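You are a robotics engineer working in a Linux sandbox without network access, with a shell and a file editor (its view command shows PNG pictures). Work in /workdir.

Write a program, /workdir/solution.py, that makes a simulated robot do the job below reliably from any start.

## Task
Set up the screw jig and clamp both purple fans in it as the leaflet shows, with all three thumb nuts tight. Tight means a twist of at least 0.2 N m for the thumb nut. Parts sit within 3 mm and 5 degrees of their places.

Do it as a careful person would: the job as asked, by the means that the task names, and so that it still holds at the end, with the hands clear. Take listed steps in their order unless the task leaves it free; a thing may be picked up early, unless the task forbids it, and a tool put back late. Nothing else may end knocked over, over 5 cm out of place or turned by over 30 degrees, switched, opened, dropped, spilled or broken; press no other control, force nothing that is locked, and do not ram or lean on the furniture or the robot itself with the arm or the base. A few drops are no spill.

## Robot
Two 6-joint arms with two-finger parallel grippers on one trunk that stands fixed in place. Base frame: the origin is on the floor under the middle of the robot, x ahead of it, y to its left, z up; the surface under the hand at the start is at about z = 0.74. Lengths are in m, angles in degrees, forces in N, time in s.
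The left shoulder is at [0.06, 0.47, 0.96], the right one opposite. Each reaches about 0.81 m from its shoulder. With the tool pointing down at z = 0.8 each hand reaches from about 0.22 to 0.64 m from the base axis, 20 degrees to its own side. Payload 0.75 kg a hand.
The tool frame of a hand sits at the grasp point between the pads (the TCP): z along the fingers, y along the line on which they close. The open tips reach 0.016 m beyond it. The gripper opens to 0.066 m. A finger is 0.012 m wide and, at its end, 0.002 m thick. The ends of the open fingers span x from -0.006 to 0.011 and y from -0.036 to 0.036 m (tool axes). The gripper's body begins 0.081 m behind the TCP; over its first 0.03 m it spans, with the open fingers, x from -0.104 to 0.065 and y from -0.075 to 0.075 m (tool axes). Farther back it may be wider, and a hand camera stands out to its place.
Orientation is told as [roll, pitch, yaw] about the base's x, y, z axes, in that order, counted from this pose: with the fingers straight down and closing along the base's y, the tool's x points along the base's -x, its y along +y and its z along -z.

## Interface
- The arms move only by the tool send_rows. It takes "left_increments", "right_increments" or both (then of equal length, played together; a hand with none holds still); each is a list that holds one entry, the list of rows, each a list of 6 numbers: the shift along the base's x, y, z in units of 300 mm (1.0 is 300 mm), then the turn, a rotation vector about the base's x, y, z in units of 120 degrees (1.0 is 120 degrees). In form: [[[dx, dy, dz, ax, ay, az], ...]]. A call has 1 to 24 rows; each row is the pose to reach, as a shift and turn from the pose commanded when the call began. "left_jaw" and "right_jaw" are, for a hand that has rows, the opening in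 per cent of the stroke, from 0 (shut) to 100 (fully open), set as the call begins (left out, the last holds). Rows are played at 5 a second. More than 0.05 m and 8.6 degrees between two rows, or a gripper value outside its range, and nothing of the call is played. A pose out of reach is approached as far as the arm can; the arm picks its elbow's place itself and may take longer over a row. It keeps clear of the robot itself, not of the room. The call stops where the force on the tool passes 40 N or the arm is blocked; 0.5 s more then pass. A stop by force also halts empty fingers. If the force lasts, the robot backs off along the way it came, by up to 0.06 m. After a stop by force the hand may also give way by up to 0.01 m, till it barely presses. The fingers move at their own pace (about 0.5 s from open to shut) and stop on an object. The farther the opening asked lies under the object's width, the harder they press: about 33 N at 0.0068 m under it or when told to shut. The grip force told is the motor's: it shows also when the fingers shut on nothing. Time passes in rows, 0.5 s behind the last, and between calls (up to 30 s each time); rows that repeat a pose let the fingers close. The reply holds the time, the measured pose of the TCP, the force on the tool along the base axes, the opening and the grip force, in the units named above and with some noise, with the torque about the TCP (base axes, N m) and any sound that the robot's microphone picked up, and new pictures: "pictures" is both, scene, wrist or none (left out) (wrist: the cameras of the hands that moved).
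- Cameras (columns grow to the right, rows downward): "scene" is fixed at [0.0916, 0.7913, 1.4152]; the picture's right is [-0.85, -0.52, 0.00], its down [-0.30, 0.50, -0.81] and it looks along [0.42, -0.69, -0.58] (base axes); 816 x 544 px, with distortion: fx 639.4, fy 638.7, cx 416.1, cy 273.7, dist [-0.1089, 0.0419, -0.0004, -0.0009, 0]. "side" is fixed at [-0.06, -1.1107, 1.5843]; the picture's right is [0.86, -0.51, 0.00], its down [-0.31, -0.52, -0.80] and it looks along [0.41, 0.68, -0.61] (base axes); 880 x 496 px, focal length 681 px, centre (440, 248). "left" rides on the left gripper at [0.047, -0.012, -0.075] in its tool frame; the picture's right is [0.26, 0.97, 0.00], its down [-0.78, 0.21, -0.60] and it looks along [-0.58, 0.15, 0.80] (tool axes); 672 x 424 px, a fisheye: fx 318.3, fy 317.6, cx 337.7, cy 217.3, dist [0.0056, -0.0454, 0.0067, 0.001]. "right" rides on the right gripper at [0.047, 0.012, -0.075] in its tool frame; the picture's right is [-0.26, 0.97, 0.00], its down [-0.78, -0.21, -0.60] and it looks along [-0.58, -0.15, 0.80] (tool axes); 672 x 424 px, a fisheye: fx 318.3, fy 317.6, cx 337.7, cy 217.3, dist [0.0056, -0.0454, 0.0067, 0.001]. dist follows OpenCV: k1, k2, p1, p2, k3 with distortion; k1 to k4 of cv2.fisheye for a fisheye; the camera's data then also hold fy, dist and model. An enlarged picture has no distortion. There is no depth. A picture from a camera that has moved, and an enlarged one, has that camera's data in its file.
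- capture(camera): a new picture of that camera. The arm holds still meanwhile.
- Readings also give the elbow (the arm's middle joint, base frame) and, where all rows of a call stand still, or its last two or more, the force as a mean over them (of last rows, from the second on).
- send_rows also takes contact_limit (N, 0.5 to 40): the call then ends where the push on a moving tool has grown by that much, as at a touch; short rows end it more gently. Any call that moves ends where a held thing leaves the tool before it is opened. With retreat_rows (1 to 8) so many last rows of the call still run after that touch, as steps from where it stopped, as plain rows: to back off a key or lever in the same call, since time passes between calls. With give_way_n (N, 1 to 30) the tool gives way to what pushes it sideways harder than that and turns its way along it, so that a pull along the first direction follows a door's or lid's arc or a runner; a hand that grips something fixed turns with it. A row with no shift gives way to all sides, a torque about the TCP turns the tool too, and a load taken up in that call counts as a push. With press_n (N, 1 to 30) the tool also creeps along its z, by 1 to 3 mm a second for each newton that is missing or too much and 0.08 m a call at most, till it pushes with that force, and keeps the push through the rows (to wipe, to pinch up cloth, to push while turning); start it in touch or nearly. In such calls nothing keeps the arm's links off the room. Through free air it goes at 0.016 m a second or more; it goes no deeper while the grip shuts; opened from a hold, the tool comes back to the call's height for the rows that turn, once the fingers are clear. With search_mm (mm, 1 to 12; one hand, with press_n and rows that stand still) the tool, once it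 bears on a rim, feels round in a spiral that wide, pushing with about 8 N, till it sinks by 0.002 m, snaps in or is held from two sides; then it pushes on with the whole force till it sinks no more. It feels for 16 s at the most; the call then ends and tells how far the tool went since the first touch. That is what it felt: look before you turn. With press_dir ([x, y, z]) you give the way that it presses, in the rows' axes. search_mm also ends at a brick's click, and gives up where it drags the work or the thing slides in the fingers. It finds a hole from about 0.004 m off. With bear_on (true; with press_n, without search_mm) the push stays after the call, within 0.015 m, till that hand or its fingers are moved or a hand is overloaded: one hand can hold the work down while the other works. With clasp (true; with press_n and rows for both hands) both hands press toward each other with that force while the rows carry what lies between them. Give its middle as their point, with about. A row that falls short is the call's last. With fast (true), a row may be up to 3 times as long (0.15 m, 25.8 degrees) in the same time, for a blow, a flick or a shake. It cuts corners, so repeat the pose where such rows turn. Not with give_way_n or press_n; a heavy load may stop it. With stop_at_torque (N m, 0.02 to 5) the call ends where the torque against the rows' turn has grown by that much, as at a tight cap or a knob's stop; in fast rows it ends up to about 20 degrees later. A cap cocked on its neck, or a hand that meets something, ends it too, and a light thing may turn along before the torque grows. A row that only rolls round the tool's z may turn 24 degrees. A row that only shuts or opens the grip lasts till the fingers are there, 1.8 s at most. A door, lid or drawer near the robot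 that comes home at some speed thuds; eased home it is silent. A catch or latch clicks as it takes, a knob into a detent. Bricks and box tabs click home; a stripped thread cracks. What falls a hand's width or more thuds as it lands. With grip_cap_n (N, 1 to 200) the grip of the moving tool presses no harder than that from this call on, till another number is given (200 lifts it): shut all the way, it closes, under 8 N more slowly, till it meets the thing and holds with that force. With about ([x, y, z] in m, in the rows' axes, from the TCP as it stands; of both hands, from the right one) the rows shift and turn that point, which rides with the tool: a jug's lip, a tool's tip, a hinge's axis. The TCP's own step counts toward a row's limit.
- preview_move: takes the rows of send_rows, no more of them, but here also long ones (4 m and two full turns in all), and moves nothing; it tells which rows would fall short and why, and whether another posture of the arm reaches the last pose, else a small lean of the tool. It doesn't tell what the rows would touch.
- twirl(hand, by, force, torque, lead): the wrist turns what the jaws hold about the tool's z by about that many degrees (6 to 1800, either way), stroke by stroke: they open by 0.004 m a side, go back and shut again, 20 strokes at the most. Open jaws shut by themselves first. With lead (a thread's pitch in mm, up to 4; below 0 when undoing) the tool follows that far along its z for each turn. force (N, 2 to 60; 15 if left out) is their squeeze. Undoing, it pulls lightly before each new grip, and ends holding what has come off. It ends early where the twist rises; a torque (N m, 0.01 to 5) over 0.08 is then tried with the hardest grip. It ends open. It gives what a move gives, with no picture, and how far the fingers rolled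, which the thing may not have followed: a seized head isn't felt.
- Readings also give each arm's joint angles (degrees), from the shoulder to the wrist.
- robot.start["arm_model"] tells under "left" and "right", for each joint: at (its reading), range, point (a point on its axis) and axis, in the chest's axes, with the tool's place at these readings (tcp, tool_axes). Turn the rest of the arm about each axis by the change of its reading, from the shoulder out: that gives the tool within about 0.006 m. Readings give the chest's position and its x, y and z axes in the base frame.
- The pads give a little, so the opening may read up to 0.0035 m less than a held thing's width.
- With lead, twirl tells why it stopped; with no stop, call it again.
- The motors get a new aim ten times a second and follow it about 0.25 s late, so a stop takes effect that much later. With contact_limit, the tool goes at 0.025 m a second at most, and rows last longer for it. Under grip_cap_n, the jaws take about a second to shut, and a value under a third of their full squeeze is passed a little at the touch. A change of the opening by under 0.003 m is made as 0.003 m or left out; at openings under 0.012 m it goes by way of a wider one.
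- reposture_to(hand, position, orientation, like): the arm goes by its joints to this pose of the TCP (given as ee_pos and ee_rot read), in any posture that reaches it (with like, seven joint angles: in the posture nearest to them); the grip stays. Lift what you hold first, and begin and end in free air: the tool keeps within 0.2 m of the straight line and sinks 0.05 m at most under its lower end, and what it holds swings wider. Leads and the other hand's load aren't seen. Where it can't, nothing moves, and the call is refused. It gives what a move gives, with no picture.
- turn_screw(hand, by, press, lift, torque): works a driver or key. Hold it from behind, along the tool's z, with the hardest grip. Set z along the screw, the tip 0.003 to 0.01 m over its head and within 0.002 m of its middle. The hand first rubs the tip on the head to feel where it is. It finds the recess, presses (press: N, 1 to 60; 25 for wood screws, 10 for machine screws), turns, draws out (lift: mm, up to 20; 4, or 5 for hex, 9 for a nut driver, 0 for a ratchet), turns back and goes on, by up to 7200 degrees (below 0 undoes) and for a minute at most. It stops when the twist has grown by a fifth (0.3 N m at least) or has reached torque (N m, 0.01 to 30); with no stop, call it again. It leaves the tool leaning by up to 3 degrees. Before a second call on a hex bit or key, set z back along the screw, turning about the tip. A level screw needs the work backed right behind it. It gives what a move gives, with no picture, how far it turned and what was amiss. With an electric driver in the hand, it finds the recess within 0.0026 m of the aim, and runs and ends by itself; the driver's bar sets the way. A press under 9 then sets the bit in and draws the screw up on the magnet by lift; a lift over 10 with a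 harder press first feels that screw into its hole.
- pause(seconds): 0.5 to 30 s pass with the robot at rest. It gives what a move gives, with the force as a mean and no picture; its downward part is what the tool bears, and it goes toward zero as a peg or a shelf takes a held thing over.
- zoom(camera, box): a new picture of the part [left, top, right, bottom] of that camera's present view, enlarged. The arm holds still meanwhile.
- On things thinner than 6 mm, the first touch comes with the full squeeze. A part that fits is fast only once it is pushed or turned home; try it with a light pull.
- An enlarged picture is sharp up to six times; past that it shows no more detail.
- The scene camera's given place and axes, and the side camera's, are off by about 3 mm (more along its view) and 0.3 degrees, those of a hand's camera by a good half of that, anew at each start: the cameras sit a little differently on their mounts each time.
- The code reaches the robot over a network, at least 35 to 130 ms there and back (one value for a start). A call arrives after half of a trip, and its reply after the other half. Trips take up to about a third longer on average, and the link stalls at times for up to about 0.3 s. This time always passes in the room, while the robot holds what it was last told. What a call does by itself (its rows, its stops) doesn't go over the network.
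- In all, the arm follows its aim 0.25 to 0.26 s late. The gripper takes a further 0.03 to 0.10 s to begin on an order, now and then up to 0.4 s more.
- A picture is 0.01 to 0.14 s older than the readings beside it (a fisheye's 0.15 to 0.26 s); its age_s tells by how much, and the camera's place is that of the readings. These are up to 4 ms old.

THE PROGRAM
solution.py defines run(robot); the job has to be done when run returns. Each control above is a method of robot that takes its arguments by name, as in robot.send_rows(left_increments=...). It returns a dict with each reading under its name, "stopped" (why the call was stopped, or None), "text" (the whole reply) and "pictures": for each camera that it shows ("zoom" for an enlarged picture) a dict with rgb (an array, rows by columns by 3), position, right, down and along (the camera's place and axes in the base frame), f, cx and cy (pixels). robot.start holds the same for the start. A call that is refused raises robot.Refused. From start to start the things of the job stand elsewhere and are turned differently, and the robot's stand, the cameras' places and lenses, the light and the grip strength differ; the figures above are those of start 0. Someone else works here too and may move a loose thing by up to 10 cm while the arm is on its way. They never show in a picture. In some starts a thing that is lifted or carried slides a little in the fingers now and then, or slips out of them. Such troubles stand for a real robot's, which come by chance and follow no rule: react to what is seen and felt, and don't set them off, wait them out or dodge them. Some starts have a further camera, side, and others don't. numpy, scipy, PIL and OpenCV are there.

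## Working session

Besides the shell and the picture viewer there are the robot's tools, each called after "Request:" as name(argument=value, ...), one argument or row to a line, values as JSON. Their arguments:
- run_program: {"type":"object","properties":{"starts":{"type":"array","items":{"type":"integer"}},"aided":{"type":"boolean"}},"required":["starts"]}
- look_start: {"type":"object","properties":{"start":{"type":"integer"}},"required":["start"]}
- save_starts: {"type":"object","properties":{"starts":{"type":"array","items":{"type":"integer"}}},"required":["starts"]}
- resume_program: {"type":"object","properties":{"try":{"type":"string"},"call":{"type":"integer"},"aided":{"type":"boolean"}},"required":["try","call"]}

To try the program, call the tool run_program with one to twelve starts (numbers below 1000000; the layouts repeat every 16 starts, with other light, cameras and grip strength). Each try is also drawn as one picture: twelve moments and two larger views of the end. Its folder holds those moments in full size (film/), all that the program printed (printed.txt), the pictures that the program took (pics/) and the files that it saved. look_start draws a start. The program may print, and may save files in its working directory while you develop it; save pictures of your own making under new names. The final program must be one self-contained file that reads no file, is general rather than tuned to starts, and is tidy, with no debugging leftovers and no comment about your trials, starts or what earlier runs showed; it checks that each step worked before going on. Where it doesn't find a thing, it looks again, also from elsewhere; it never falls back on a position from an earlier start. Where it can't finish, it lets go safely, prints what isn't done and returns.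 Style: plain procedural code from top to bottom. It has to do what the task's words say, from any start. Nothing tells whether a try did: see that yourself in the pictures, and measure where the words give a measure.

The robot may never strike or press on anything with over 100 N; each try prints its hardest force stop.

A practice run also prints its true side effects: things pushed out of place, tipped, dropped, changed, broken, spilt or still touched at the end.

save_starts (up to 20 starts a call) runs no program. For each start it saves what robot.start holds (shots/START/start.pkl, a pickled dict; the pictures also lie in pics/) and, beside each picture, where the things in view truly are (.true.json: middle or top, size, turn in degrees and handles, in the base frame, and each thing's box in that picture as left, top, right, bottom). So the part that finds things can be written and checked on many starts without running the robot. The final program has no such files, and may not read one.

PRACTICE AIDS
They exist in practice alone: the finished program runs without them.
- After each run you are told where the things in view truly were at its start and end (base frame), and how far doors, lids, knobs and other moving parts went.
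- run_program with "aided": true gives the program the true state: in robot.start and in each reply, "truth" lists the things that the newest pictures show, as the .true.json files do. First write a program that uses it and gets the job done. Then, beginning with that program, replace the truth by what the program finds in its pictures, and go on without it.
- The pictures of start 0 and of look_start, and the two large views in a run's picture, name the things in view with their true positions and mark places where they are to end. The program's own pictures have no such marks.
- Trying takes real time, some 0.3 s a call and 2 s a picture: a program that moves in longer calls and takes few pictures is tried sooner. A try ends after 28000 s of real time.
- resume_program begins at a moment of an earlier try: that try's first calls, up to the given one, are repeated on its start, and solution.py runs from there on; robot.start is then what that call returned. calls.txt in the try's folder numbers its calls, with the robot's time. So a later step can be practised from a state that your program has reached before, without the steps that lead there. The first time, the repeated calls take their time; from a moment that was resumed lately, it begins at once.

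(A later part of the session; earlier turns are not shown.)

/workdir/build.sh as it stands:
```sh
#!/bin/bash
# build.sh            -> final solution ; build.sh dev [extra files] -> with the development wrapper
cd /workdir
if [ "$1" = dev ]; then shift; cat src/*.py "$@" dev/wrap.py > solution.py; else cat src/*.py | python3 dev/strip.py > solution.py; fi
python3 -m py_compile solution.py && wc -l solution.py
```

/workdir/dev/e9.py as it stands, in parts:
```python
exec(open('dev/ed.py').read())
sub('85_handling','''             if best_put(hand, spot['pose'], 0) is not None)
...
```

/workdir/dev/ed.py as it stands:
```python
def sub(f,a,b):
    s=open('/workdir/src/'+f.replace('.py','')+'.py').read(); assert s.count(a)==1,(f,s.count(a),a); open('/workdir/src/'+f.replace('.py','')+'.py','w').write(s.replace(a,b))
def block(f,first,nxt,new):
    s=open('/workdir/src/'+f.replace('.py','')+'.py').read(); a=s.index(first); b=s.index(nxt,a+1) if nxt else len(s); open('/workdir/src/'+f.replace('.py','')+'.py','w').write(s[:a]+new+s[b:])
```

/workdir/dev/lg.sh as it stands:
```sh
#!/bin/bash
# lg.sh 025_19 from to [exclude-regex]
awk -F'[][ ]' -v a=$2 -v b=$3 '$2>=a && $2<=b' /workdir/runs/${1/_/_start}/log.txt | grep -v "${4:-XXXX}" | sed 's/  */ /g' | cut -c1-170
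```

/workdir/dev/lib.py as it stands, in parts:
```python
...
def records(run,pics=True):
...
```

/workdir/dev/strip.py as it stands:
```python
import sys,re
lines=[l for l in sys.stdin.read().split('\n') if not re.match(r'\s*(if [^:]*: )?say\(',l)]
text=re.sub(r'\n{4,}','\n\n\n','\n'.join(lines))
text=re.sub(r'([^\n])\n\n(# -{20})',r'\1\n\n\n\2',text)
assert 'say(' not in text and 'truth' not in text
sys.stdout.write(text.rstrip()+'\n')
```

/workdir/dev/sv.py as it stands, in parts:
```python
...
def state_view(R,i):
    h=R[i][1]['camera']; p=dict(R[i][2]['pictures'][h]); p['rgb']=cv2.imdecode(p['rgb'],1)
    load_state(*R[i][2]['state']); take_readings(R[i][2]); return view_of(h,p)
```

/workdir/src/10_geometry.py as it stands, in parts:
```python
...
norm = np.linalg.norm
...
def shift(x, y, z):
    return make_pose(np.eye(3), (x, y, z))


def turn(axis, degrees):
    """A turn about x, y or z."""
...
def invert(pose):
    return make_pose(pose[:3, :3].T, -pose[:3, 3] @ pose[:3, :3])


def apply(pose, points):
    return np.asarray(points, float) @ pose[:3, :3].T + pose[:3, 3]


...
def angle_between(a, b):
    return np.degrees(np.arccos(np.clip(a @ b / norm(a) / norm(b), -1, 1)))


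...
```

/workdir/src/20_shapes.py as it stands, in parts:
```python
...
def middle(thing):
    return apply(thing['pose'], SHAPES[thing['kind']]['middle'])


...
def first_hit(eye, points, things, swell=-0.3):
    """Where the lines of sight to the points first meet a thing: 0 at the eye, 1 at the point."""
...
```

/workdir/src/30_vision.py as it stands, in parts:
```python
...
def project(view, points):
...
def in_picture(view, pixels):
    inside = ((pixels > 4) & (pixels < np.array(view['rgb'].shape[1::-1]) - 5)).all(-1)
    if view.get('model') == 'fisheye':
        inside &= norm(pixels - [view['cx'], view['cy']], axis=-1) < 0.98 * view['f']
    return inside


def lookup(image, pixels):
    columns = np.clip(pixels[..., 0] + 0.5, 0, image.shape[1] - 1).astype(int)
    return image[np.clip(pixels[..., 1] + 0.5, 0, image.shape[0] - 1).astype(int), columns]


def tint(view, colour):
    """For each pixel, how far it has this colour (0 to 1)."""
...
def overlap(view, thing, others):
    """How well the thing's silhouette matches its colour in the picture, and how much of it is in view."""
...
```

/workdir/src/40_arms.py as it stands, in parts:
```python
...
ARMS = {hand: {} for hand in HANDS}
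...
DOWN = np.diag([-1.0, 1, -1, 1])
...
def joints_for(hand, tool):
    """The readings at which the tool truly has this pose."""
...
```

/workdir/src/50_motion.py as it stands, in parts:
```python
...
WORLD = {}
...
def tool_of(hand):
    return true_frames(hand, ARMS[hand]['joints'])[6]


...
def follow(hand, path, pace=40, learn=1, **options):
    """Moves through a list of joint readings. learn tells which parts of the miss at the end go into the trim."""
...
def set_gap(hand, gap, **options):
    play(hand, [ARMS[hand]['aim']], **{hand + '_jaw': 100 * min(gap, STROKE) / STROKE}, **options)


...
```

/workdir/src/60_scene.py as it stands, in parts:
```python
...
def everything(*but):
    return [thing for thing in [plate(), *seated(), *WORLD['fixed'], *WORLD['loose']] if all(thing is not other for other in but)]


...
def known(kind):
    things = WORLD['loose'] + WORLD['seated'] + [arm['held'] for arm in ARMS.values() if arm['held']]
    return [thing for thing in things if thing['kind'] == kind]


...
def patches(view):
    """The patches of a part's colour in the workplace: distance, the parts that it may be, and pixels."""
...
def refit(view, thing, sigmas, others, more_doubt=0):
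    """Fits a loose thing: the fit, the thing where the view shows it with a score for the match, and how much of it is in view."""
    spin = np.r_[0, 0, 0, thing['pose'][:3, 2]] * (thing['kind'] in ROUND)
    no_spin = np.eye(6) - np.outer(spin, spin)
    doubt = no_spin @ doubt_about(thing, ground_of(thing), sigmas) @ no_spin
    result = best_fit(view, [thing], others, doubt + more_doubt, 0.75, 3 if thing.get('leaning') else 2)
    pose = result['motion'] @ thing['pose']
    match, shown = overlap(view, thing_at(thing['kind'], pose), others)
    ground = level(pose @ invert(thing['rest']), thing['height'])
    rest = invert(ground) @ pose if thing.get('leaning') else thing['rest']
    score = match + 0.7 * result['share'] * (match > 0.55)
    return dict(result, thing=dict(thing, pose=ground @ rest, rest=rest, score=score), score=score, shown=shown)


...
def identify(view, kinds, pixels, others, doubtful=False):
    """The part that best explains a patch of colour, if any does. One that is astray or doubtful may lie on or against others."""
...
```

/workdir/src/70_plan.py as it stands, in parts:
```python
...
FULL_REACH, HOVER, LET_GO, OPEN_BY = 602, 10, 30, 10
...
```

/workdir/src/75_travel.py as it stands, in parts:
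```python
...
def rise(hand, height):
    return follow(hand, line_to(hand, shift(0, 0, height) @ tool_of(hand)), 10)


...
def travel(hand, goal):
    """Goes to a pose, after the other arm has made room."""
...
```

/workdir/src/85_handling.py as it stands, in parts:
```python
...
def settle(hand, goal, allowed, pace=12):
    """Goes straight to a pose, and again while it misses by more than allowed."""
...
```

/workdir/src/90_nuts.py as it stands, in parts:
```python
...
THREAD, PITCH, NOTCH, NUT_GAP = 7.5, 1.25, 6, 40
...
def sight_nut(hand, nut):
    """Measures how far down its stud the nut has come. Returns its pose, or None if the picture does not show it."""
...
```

```bash
cd /workdir; grep -n "def overlap" -A26 src/30_vision.py; grep -n "^HUES" -A3 src/*.py; grep -h "locate" runs/029_*/log.txt runs/025_*/log.txt | awk '{print $4,$5,$6,$7}' | sort -k3 -n | head -40 | tr '\n' ';'
```

```text
203:def overlap(view, thing, others):
204-    """How well the thing's silhouette matches its colour in the picture, and how much of it is in view."""
205-    shape, eye = SHAPES[thing['kind']], view['pose'][:3, 3]
206-    corners = project(view, apply(thing['pose'], shape['cloud']))
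207-    low, high = corners.min(0), corners.max(0)
208-    rim = 3 + 0.15 * (high - low).min()
209-    pixels = np.stack(np.meshgrid(*np.linspace(low - rim, high + rim, 48).T), -1).reshape(-1, 2)
210-    points = eye + sight_lines(view, pixels)
211-    own = first_hit(eye, points, [thing], 0)
212-    covered = np.isfinite(own)
213-    free = in_picture(view, pixels) & np.isinf(first_hit(eye, points, view['hand'], 1))
214-    if (covered & free).sum() < 20:
215-        return 0.0, 0.0
216-    alike = [other for other in others if SHAPES[other['kind']]['colour'] == shape['colour']]
217-    free &= np.where(covered, first_hit(eye, points, others) >= own, np.isinf(first_hit(eye, points, alike, 1)))
218-    near = ndimage.binary_dilation(covered.reshape(48, 48), iterations=5).ravel()
219-    coloured = lookup(tint(view, shape['colour']), pixels) > 0.5
220-    match = (covered & coloured & free).sum() / max(1, ((covered | coloured & near) & free).sum())
221-    return match, (covered & free).sum() / covered.sum()
222-
223-
224-
225-def best_fit(view, things, others, doubt, enough=0.8, tries=3):
226-    results = []
227-    while len(results) < tries and not any(result['share'] > enough for result in results):
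228-        results.append(fit(view, things, others, doubt))
229-    return max(results, key=lambda result: result['share'] * result['count'])
src/30_vision.py:5:HUES = {'red': (-20, 13, 0.28), 'orange': (10, 43, 0.28), 'yellow': (36, 72, 0.2), 'brass': (24, 122, 0.26),
src/30_vision.py-6-        'blue': (204, 238, 0.25), 'purple': (248, 315, 0.16), 'table': (135, 182, 0.24)}
src/30_vision.py-7-RANDOM = np.random.default_rng(0)
src/30_vision.py-8-
0.0 0 0.0 1.0;0.0 0 0.0 1.0;0.0 0 0.0 1.0;0.07 5 0.0 0.88;0.18 17 0.0 1.0;0.07 14 0.07 1.0;1.0 71 0.45 1.0;0.97 70 0.5 1.0;0.94 172 0.55 1.0;1.0 77 0.55 1.0;0.27 74 0.81 1.0;0.79 267 1.22 0.87;0.62 36 1.24 1.0;0.96 69 1.24 1.0;0.91 129 1.25 1.0;0.96 175 1.25 1.0;0.91 85 1.26 1.0;0.59 30 1.27 1.0;0.6 182 1.28 0.52;0.74 290 1.29 0.83;0.96 88 1.29 1.0;0.72 250 1.3 0.78;0.69 163 1.31 0.49;0.79 274 1.31 0.81;0.81 276 1.31 0.8;0.82 285 1.31 0.81;0.85 289 1.31 0.84;0.99 191 1.31 0.54;0.63 34 1.32 1.0;0.72 46 1.33 1.0;0.8 286 1.33 0.86;0.84 302 1.33 0.86;0.97 97 1.33 1.0;0.98 95 1.34 1.0;0.62 221 1.35 0.56;0.69 38 1.35 1.0;0.73 180 1.35 0.53;0.73 185 1.35 0.48;0.8 283 1.35 0.7;0.97 94 1.35 1.0;
```

```bash
cd /workdir; grep -B3 "locate 1.0 71 0.45\|locate 0.94 172 0.55\|locate 1.0 77 0.55" runs/029_*/log.txt runs/025_*/log.txt | grep 'MARK\|locate' | cut -c1-150; cat dev/h6.py
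```

```text
runs/029_start37/log.txt:[173 294]   locate 0.94 172 0.55 1.0 [-1.1 -1.4 -0.6  0.1  0.2 -0.3]
runs/029_start42/log.txt:[549 897]   locate 1.0 71 0.45 1.0 [-0.1 -2.6  0.5 -0.   0.  -0. ]
runs/025_start27/log.txt:[534 897]   locate 1.0 77 0.55 1.0 [-0.8 -0.8  0.8  0.  -0.   0. ]
exec(open('/workdir/dev/sv.py').read())
say=lambda *a:None
for run in sorted(sum([glob.glob('runs/'+a+'*') for a in sys.argv[1:]],[])):
    run=run.split('/')[-1]
    if not glob.glob(f'runs/{run}/snap_*'): continue
    R,views=survey_views(run); WORLD['loose']=[]; t=time.time(); notice(views)
    print(run,[ARMS[h]['gains'].round(2).tolist() for h in HANDS],'%.0fs'%(time.time()-t),'miscount',{k:len(known(k))-COUNTS[k] for k in COUNTS if len(known(k))!=COUNTS[k]},
      'odd',[(t['kind'],middle(t).round().tolist()) for t in WORLD['loose'] if t['pose'][2,2]<0.9],'low',[(t['kind'],round(t['score'],2)) for t in WORLD['loose'] if t.get('score',2)<1.33],flush=True)
```

```bash
cd /workdir; python3 dev/h6.py 029 > /tmp/h6_before.txt 2>&1; python3 - <<'E'
exec(open('dev/ed.py').read())
sub('30_vision','''    free &= np.where(covered, first_hit(eye, points, others) >= own, np.isinf(first_hit(eye, points, alike, 1)))
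    near = ndimage.binary_dilation(covered.reshape(48, 48), iterations=5).ravel()
    coloured = lookup(tint(view, shape['colour']), pixels) > 0.5
    match = (covered & coloured & free).sum() / max(1, ((covered | coloured & near) & free).sum())
    return match, (covered & free).sum() / covered.sum()

''','''    behind = first_hit(eye, points, others)
    free &= np.where(covered, behind >= own, np.isinf(first_hit(eye, points, alike, 1)))
    near = ndimage.binary_dilation(covered.reshape(48, 48), iterations=5).ravel()
    coloured = lookup(tint(view, shape['colour']), pixels) > 0.5
    glare = covered & np.isinf(behind) & (lookup(view['rgb'], pixels).min(1) > 200)
    match = (covered * np.maximum(coloured, 0.6 * glare) * free).sum() / max(1, ((covered | coloured & near) & free).sum())
    return match, (covered & free).sum() / covered.sum()
''')
sub('60_scene',"(match > 0.55)","(match > 0.55 or match > 0.35 and result['share'] > 0.92)")
E
cat > dev/r4.py <<'E'
exec(open('/workdir/dev/sv.py').read())
say=lambda *a:None
for run,i,kind,at in [('029_start37',440,'bush',(277,92)),('029_start37',443,'bush',(277,92)),('029_start37',446,'bush',(277,92)),('029_start37',173,'saddle',None),('029_start42',549,'bush',None),('025_start27',534,'bush',None),('029_start37',483,'nut',(308,-227)),('029_start37',477,'nut',(341,-305))]:
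    R=records(run,False); v=state_view(R,i); tool=v['tool']
    ts=[t for t in WORLD['loose'] if t['kind']==kind]
    if at and not any(norm(middle(t)[:2]-at)<10 for t in ts):
        out=[(identify(v,[k for k in ks],px,everything()),len(px)) for _,ks,px in patches(v) if kind in ks]
        print(run,i,[(o['kind'],round(o['score'],2),middle(o).round(),o['pose'][2,2].round(1)) for o,n in out if o]); continue
    t=min(ts,key=lambda t:norm(middle(t)[:2]-(at or tool[:2,3])))
    s=refit(v,t,(3,3,.5,.2,.2,3),everything(t)); print(run,i,kind,round(s['share'],2),round(s['score'],2))
E
python3 dev/r4.py
```

```text
029_start37 440 bush 0.97 1.42
029_start37 443 [('bush', np.float64(1.23), array([278.,  92., 750.]), np.float64(1.0))]
029_start37 446 []
029_start37 173 saddle 0.95 1.43
029_start42 549 bush 1.0 1.46
025_start27 534 bush 1.0 1.46
029_start37 483 nut 0.98 0.23
029_start37 477 nut 0.92 0.29
```

```bash
cd /workdir; cat > dev/r5.py <<'E'
exec(open('/workdir/dev/sv.py').read())
say=lambda *a:None
R=records('029_start37',False)
for i in (471,477,483):
    v=state_view(R,i)
    for t in WORLD['loose']:
        if t['kind']=='nut':
            p=project(v,apply(t['pose'],np.array([(9,0,16),(-9,0,16),(0,9,16),(0,-9,16)])))
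            if in_picture(v,p).all(): print(i,middle(t).round(),ARMS['right']['gains'].round(2),lookup(cv2.GaussianBlur(v['rgb'],(0,0),1.2),p).tolist(),overlap(v,t,everything(t)))
E
python3 dev/r5.py; python3 dev/h6.py 029 > /tmp/h6_after.txt 2>&1; cut -c1-12,60-300 /tmp/h6_before.txt; cut -c1-12,60-300 /tmp/h6_after.txt
```

```text
471 [ 341. -306.  748.] [0.98 1.   1.06] [[133, 129, 136], [124, 123, 128], [127, 124, 131], [131, 127, 133]] (np.float64(0.9274092615769712), np.float64(1.0))
471 [ 308. -227.  748.] [0.98 1.   1.06] [[167, 163, 171], [160, 157, 163], [162, 158, 164], [169, 166, 172]] (np.float64(0.19577464788732393), np.float64(0.8756218905472637))
471 [ 454. -308.  748.] [0.98 1.   1.06] [[133, 130, 137], [134, 132, 138], [134, 132, 139], [129, 127, 134]] (np.float64(0.8153266331658291), np.float64(1.0))
477 [ 341. -306.  748.] [0.98 1.   1.06] [[160, 157, 164], [153, 150, 157], [159, 157, 163], [153, 154, 158]] (np.float64(0.299625468164794), np.float64(1.0))
477 [ 454. -308.  748.] [0.98 1.   1.06] [[63, 67, 67], [64, 68, 68], [61, 65, 65], [62, 66, 66]] (0.0, 0.0)
483 [ 308. -227.  748.] [0.98 1.   1.06] [[150, 148, 154], [154, 152, 157], [153, 151, 157], [151, 149, 155]] (np.float64(0.22666666666666666), np.float64(0.929368029739777))
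483 [ 454. -308.  748.] [0.98 1.   1.06] [[137, 137, 142], [135, 136, 142], [136, 139, 143], [136, 135, 143]] (np.float64(0.4289245982694685), np.float64(1.0))
029_start35 unt {} odd [] low [('fan', np.float64(1.33))]
029_start36 ount {} odd [] low [('bush', np.float64(1.3)), ('bush', np.float64(1.22))]
029_start37 ount {} odd [('bush', [329.0, 568.0, 748.0])] low [('nut', np.float64(1.27)), ('bush', np.float64(1.33))]
029_start38 nt {} odd [] low [('bush', np.float64(1.31)), ('bush', np.float64(1.3))]
029_start39 ount {} odd [] low [('bush', np.float64(1.31)), ('bush', np.float64(1.16))]
029_start40 unt {} odd [] low [('pin', np.float64(1.31))]
029_start41 unt {} odd [] low [('pin', np.float64(1.3))]
029_start42 unt {} odd [] low [('pin', np.float64(1.32)), ('bush', np.float64(1.32))]
029_start43 ount {} odd [] low []
029_start44 unt {} odd [] low []
029_start45 ount {} odd [] low [('bush', np.float64(1.29)), ('bush', np.float64(1.26))]
029_start46 unt {} odd [] low [('pin', np.float64(1.32)), ('fan', np.float64(1.32))]
029_start35 unt {} odd [] low [('fan', np.float64(1.33))]
029_start36 ount {} odd [] low [('bush', np.float64(1.3)), ('bush', np.float64(1.22))]
029_start37 ount {} odd [('bush', [329.0, 568.0, 748.0])] low [('nut', np.float64(1.27)), ('bush', np.float64(1.33))]
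029_start38 nt {} odd [] low [('bush', np.float64(1.31)), ('bush', np.float64(1.3))]
029_start39 ount {} odd [] low [('bush', np.float64(1.31)), ('bush', np.float64(1.16))]
029_start40 unt {} odd [] low [('pin', np.float64(1.31))]
029_start41 unt {} odd [] low [('pin', np.float64(1.3))]
029_start42 unt {} odd [] low [('pin', np.float64(1.32))]
029_start43 ount {} odd [] low []
029_start44 unt {} odd [] low []
029_start45 ount {} odd [] low [('bush', np.float64(1.29))]
029_start46 unt {} odd [] low [('pin', np.float64(1.32))]
```

```bash
cd /workdir; python3 - <<'E'
exec(open('dev/ed.py').read())
sub('30_vision',"(lookup(view['rgb'], pixels).min(1) > 200)","(lookup(tint(view, 'white'), pixels) > 0.5)")
sub('30_vision','''"""How well the thing's silhouette matches its colour in the picture, and how much of it is in view."""''','''"""How well the thing's silhouette matches its colour, or a glare on it, and how much of it is in view."""''')
E
python3 dev/r4.py; python3 dev/h6.py 029 025 023 2>&1 | cut -c1-12,60-300
```

```text
029_start37 440 bush 0.97 1.46
029_start37 443 [('bush', np.float64(1.32), array([278.,  92., 750.]), np.float64(1.0))]
029_start37 446 []
029_start37 173 saddle 0.95 1.44
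029_start42 549 bush 1.0 1.47
025_start27 534 bush 1.0 1.48
029_start37 483 nut 0.98 1.36
029_start37 477 nut 0.92 1.32
Still running in the background as job /tmp/bash_jobs.1000/a26c4f66ee51 (pid 9213).
```

```bash
cd /workdir; dev/lg.sh 029_38 480 570 'settle\|refit' | cut -c1-150 | head -70
```

```text
[480 751] near [ -0.8 0.4 -13.7 0.2 -0.7 0.1]
[481 752] slide 0 [-0.7 0.8 -5.7 0.3 -0.7 -0.1] [ 1. -0.9 2. ]
[482 753] slide 0 [-0.4 0.5 -1.6 0.3 -0.7 -0. ] [ 2. -2.3 2. ]
[483 754] slide 0 [-0.8 0.6 0.6 0.5 -0.5 0. ] [ 3.4 -3.3 9.8]
[485 756] held 0.99 88 [ 0. -0.1 -0.2 0.2 -0. -0.1] 0.98
[485 756] home True [-0.3 0.7 0.1 1.2 -1.3 0. ] 0.73
[489 759] lock left 0.84 300 0.86 0.48 [ 0.1 0.1 0.7 -0.1 -0.1 -0. ]
[489 759] check bush 0.96 98 0.22 0.76
[489 759] MARK clamp bar
[489 759] plan right 11.04 True [-43.9 0. 17.4 0. -50. 0. ] [ 518.5 -313.8 740. ] [569.9 -63.3 800.2] False
[489 759] way left [0.0]
[490 764] way right [0.0]
[494 771] locate 0.84 222 1.57 1.0 [ 2.4 2.7 1.6 -0.1 -0.5 -0.1]
[498 777] gripped 41.4 [-1.1 1.2 0.6 0. 0.5 0.4]
[500 778] held 0.76 230 [ 0.7 0.4 0. -0.1 0.4 -1.3] 0.67
[500 778] way right [-89.5, -79.4, -44.8, -46.0, -17.8, -15.9, -23.5]
[505 794] lock right 0.82 108 1.16 0.14 [-1. -0. -0.9 -0. -0. 0.1]
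[505 794] held 0.78 240 [ 0.3 -0. 0. -0. 0.2 0.1] 0.72
[506 796] near [ 1.1 0.6 -22.9 0.5 -0.5 -0.1]
[507 797] slide 0 [ 0.1 0.1 -16.2 0.1 -0.5 0.3] [ 0.6 -1.1 1.3]
[508 798] slide 0 [ 0.5 -0. -7.9 0.1 -0.6 0.3] [ 0. -0.2 0.5]
[509 799] slide 0 [ 0. -0.5 -4.8 -0.1 -0.2 -0.3] [-10.8 -8.1 6.2]
[510 800] slide 0 [-0. -0.7 -4. -0.3 -0.2 -0.4] [-12.2 -8.6 7.5]
[511 804] slide 1 [-0.3 -0.4 -2.5 -1. -0.1 -0.6] [-1.5 -8. 13.7]
[512 808] slide 2 [-0.5 -0.9 -2.2 -1.2 0.2 -0.1] [-0.7 -6.5 14.4]
[514 810] held 0.83 234 [-2. 0.2 -2. -0.3 -3.2 -0.1] 0.74
[514 810] home False [-0.3 -0.6 -5.2 -4.5 0.3 -0.3] 11.43
[517 813] lock right 0.92 153 1.61 0.94 [ 0.5 0.8 0.1 0.1 -0.2 0.4]
[517 813] held 0.82 265 [-0. -0. 0.2 0.1 0.2 -0.1] 0.76
[518 814] near [ -0.6 -0.9 -25.4 0. -0.1 0.4]
[519 816] slide 0 [ -1.6 -1.8 -21.4 -0.5 0.2 0. ] [-11.5 -4.6 4.4]
[520 820] slide 1 [ 0.7 1.9 -11.1 -0.3 -0.6 -0.1] [-1.9 -1.1 0.4]
[521 821] slide 0 [ 0.4 1.9 -11.1 -1.1 -0.4 0.2] [ 4.8 -1.3 10.1]
[522 825] slide 1 [ -2.3 1.5 -11.2 -1.2 0.5 0.1] [ 8.2 0.1 11.2]
[523 829] slide 2 [ -2.6 1.5 -10.8 -0.8 0.6 0.1] [-2.1 -5.1 10. ]
[524 833] slide 3 [ 1.6 0.2 -6.2 -1. 0.4 -0.3] [ 7. -2.1 11.6]
[525 834] slide 0 [ 1.7 0.2 -6.2 -1. 0.3 -0.2] [-5. -6.1 7.8]
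[526 838] slide 1 [ 1. 0. -4.9 -0.3 0.7 -0.8] [-9.9 -9.6 7.4]
[527 842] slide 2 [ 0.4 -0.4 -4.3 -0.6 0.7 -0.5] [-10.9 -11.6 9. ]
[528 846] slide 3 [ 0.5 -0.9 2.2 -0.2 0.1 0.3] [-0.5 -4.8 4.2]
[530 847] held 0.8 238 [-2.3 0.2 -4. -1. -2. 0.8] 0.71
[530 847] home False [ 0.9 0.5 -2.3 -2.3 -1.2 0.1] 5.85
[533 850] held 0.88 284 [-0. 0. 0. 0. 0. -0.] 0.83
[534 852] near [ -1.6 0.4 -32. -0.4 0.1 0.1]
[535 853] near [ -1.8 0.3 -32.4 -0.4 0.1 0.1]
[536 854] near [ -2.1 0. -33. -0.4 0.3 0. ]
[537 856] slide 0 [ -1.1 -0.4 -20.4 -0.5 -0.1 0.1] [ 3.1 -1.3 4.9]
[538 857] slide 0 [ -1. -0.3 -18.7 -0.6 0. 0. ] [4.4 0.3 5.4]
[539 861] slide 1 [ 1.8 0. -7.2 -0. -0.6 -0.1] [-11.1 -4.1 -0.1]
[540 862] slide 0 [ 1.8 -0. -6.8 -0.7 -0.6 -0. ] [-5.1 -5.4 8. ]
[541 866] slide 1 [ 1. -0.4 -6. -0.8 0.4 -0.9] [-17.1 -11.1 9.6]
[542 870] slide 2 [ 0.2 -0.5 -4.9 -0.8 0.5 -0.6] [-0.2 -4.7 13.3]
[543 874] slide 3 [ 0.6 -1. 2.1 -0.7 0.1 0.2] [ 4.2 -1.4 10.3]
[545 875] held 0.84 271 [-0.5 -0.1 -1.8 -0.2 0.5 0.7] 0.77
[545 875] home True [ 0.9 0. 0.1 -0.3 -1. 0.2] 1.19
[549 880] lock right 0.94 182 1.61 2.83 [-1. 1. -1.5 -0. -0.2 -0.2]
[549 880] check clamp bar 0.96 239 0.29 0.99
[549 880] MARK nut
[549 880] plan right 2.28 True [ -2.5 0. 22.7 0. -40. 0. ] [ 494.3 -450.9 740. ] [461.4 62.9 808. ] False
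[549 880] way right [-2.2, 0.0]
[552 886] locate 0.93 121 1.6 1.0 [-0.9 0.6 -0.1 -0.1 0. -0. ]
[556 892] gripped 26.6 [-0.7 -1.3 -0.2 -0.1 -0. -0.1]
[558 893] held 0.87 144 [ 0.5 -0.4 -0.6 0.2 0.1 -0.2] 0.85
[558 893] way right [-25.6, -23.7, 0.0]
[561 901] lock right 0.8 144 1.06 0.85 [ 0.9 -0.3 -0.6 0. -0. -0.2]
[561 901] held 0.87 141 [ 0.3 0.1 -0.3 -0. 0.2 0. ] 0.85
[562 902] near [ 1.9 0.2 -7.3 0.3 0. -0.2]
[563 903] near [ 1.9 0.3 -7.1 0.3 -0. -0.2]
[564 904] near [-0.4 0.2 -9.4 0.1 0.1 -0. ]
[565 906] slide 0 [-0.5 0. -2.4 -0.2 0.1 0.1] [-0.9 -0.4 1.7]
```

```bash
cd /workdir; tail -36 /tmp/bash_jobs.1000/a26c4f66ee51/stdout | sed 's/np.float64//g'
```

```text
029_start37 477 nut 0.92 1.32
023_start1 [unt {} odd [] low []
023_start10 unt {} odd [] low []
023_start11 ount {'pin': -1} odd [] low [('pin', (1.32))]
023_start12 unt {} odd [] low []
023_start13 nt {} odd [] low []
023_start14 ount {} odd [] low [('nut', (1.3))]
023_start15 unt {} odd [] low []
023_start2 [unt {} odd [] low []
023_start5 [nt {} odd [] low []
023_start6 [unt {} odd [] low []
023_start9 [unt {} odd [] low [('bush', (1.33))]
025_start19 ount {} odd [] low [('bush', (1.33))]
025_start20 ount {} odd [] low []
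025_start22 ount {} odd [] low []
025_start23 ount {} odd [] low [('pin', (1.31))]
025_start24 ount {} odd [] low [('pin', (1.33)), ('bush', (1.32))]
025_start26 unt {} odd [] low [('bush', (1.3))]
025_start27 unt {} odd [] low []
025_start29 ount {} odd [] low [('bush', (1.27))]
025_start30 unt {} odd [] low [('bush', (1.33))]
025_start32 ount {} odd [] low []
025_start33 unt {} odd [] low []
025_start34 unt {} odd [] low [('sleeve', (1.32))]
029_start35 unt {} odd [] low []
029_start36 ount {} odd [] low [('bush', (1.31))]
029_start37 ount {} odd [] low [('bush', (1.26))]
029_start38 nt {} odd [] low [('bush', (1.33)), ('bush', (1.31))]
029_start39 ount {} odd [] low [('bush', (1.31))]
029_start40 unt {} odd [] low [('pin', (1.31))]
029_start41 unt {} odd [] low [('pin', (1.3))]
029_start42 unt {} odd [] low [('pin', (1.3)), ('fan', (1.32))]
029_start43 ount {} odd [] low []
029_start44 unt {} odd [] low []
029_start45 ount {} odd [] low []
029_start46 unt {} odd [] low [('pin', (1.32))]
```

```bash
cd /workdir; cat > dev/x10.py <<'E'

_choices=[]; _ls=longest_stroke; _do_job=do_job
def longest_stroke(seat):
    _choices.append(_ls(seat)); return _choices[-1]
def do_job():
    undone=_do_job(); say('JOB',undone)
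    if undone: return undone
    for nut,(hand,grips) in zip(known('nut'),_choices):
        arm=ARMS[hand]; k=min(len(grips)-1,len(grips)//2+6); g=grips[k]
        travel(hand,shift(0,0,LET_GO)@WORLD['plate']@nut['pose']@g); set_gap(hand,NUT_GAP)
        pose=sight_nut(hand,nut)
        if pose is None or not settle(hand,pose@g,2,8): rise(hand,LET_GO); continue
        set_gap(hand,0); offset=invert(pose@g)@tool_of(hand); out=[]
        n=min(2*k,22)
        for j in list(range(1,n+1))+list(range(n-1,n-7,-1)):
            follow(hand,[joints_for(hand,pose@turn('z',3*j)@g@offset)],learn=0); out.append(int(round(100*arm['torque'][2])))
        say('UNDO',hand,angle_between(g[:3,2],DOWN[2,:3]),arm['gap'],out[:n],out[n:])
        set_gap(hand,NUT_GAP); rise(hand,LET_GO)
E
./build.sh dev dev/x10.py; python3 dev/lint.py; rm -rf bak/src_run030; cp -r src bak/src_run030
```

```text
2199 solution.py
unused ['dump', 'txt', '__init__', '__getattr__']
```

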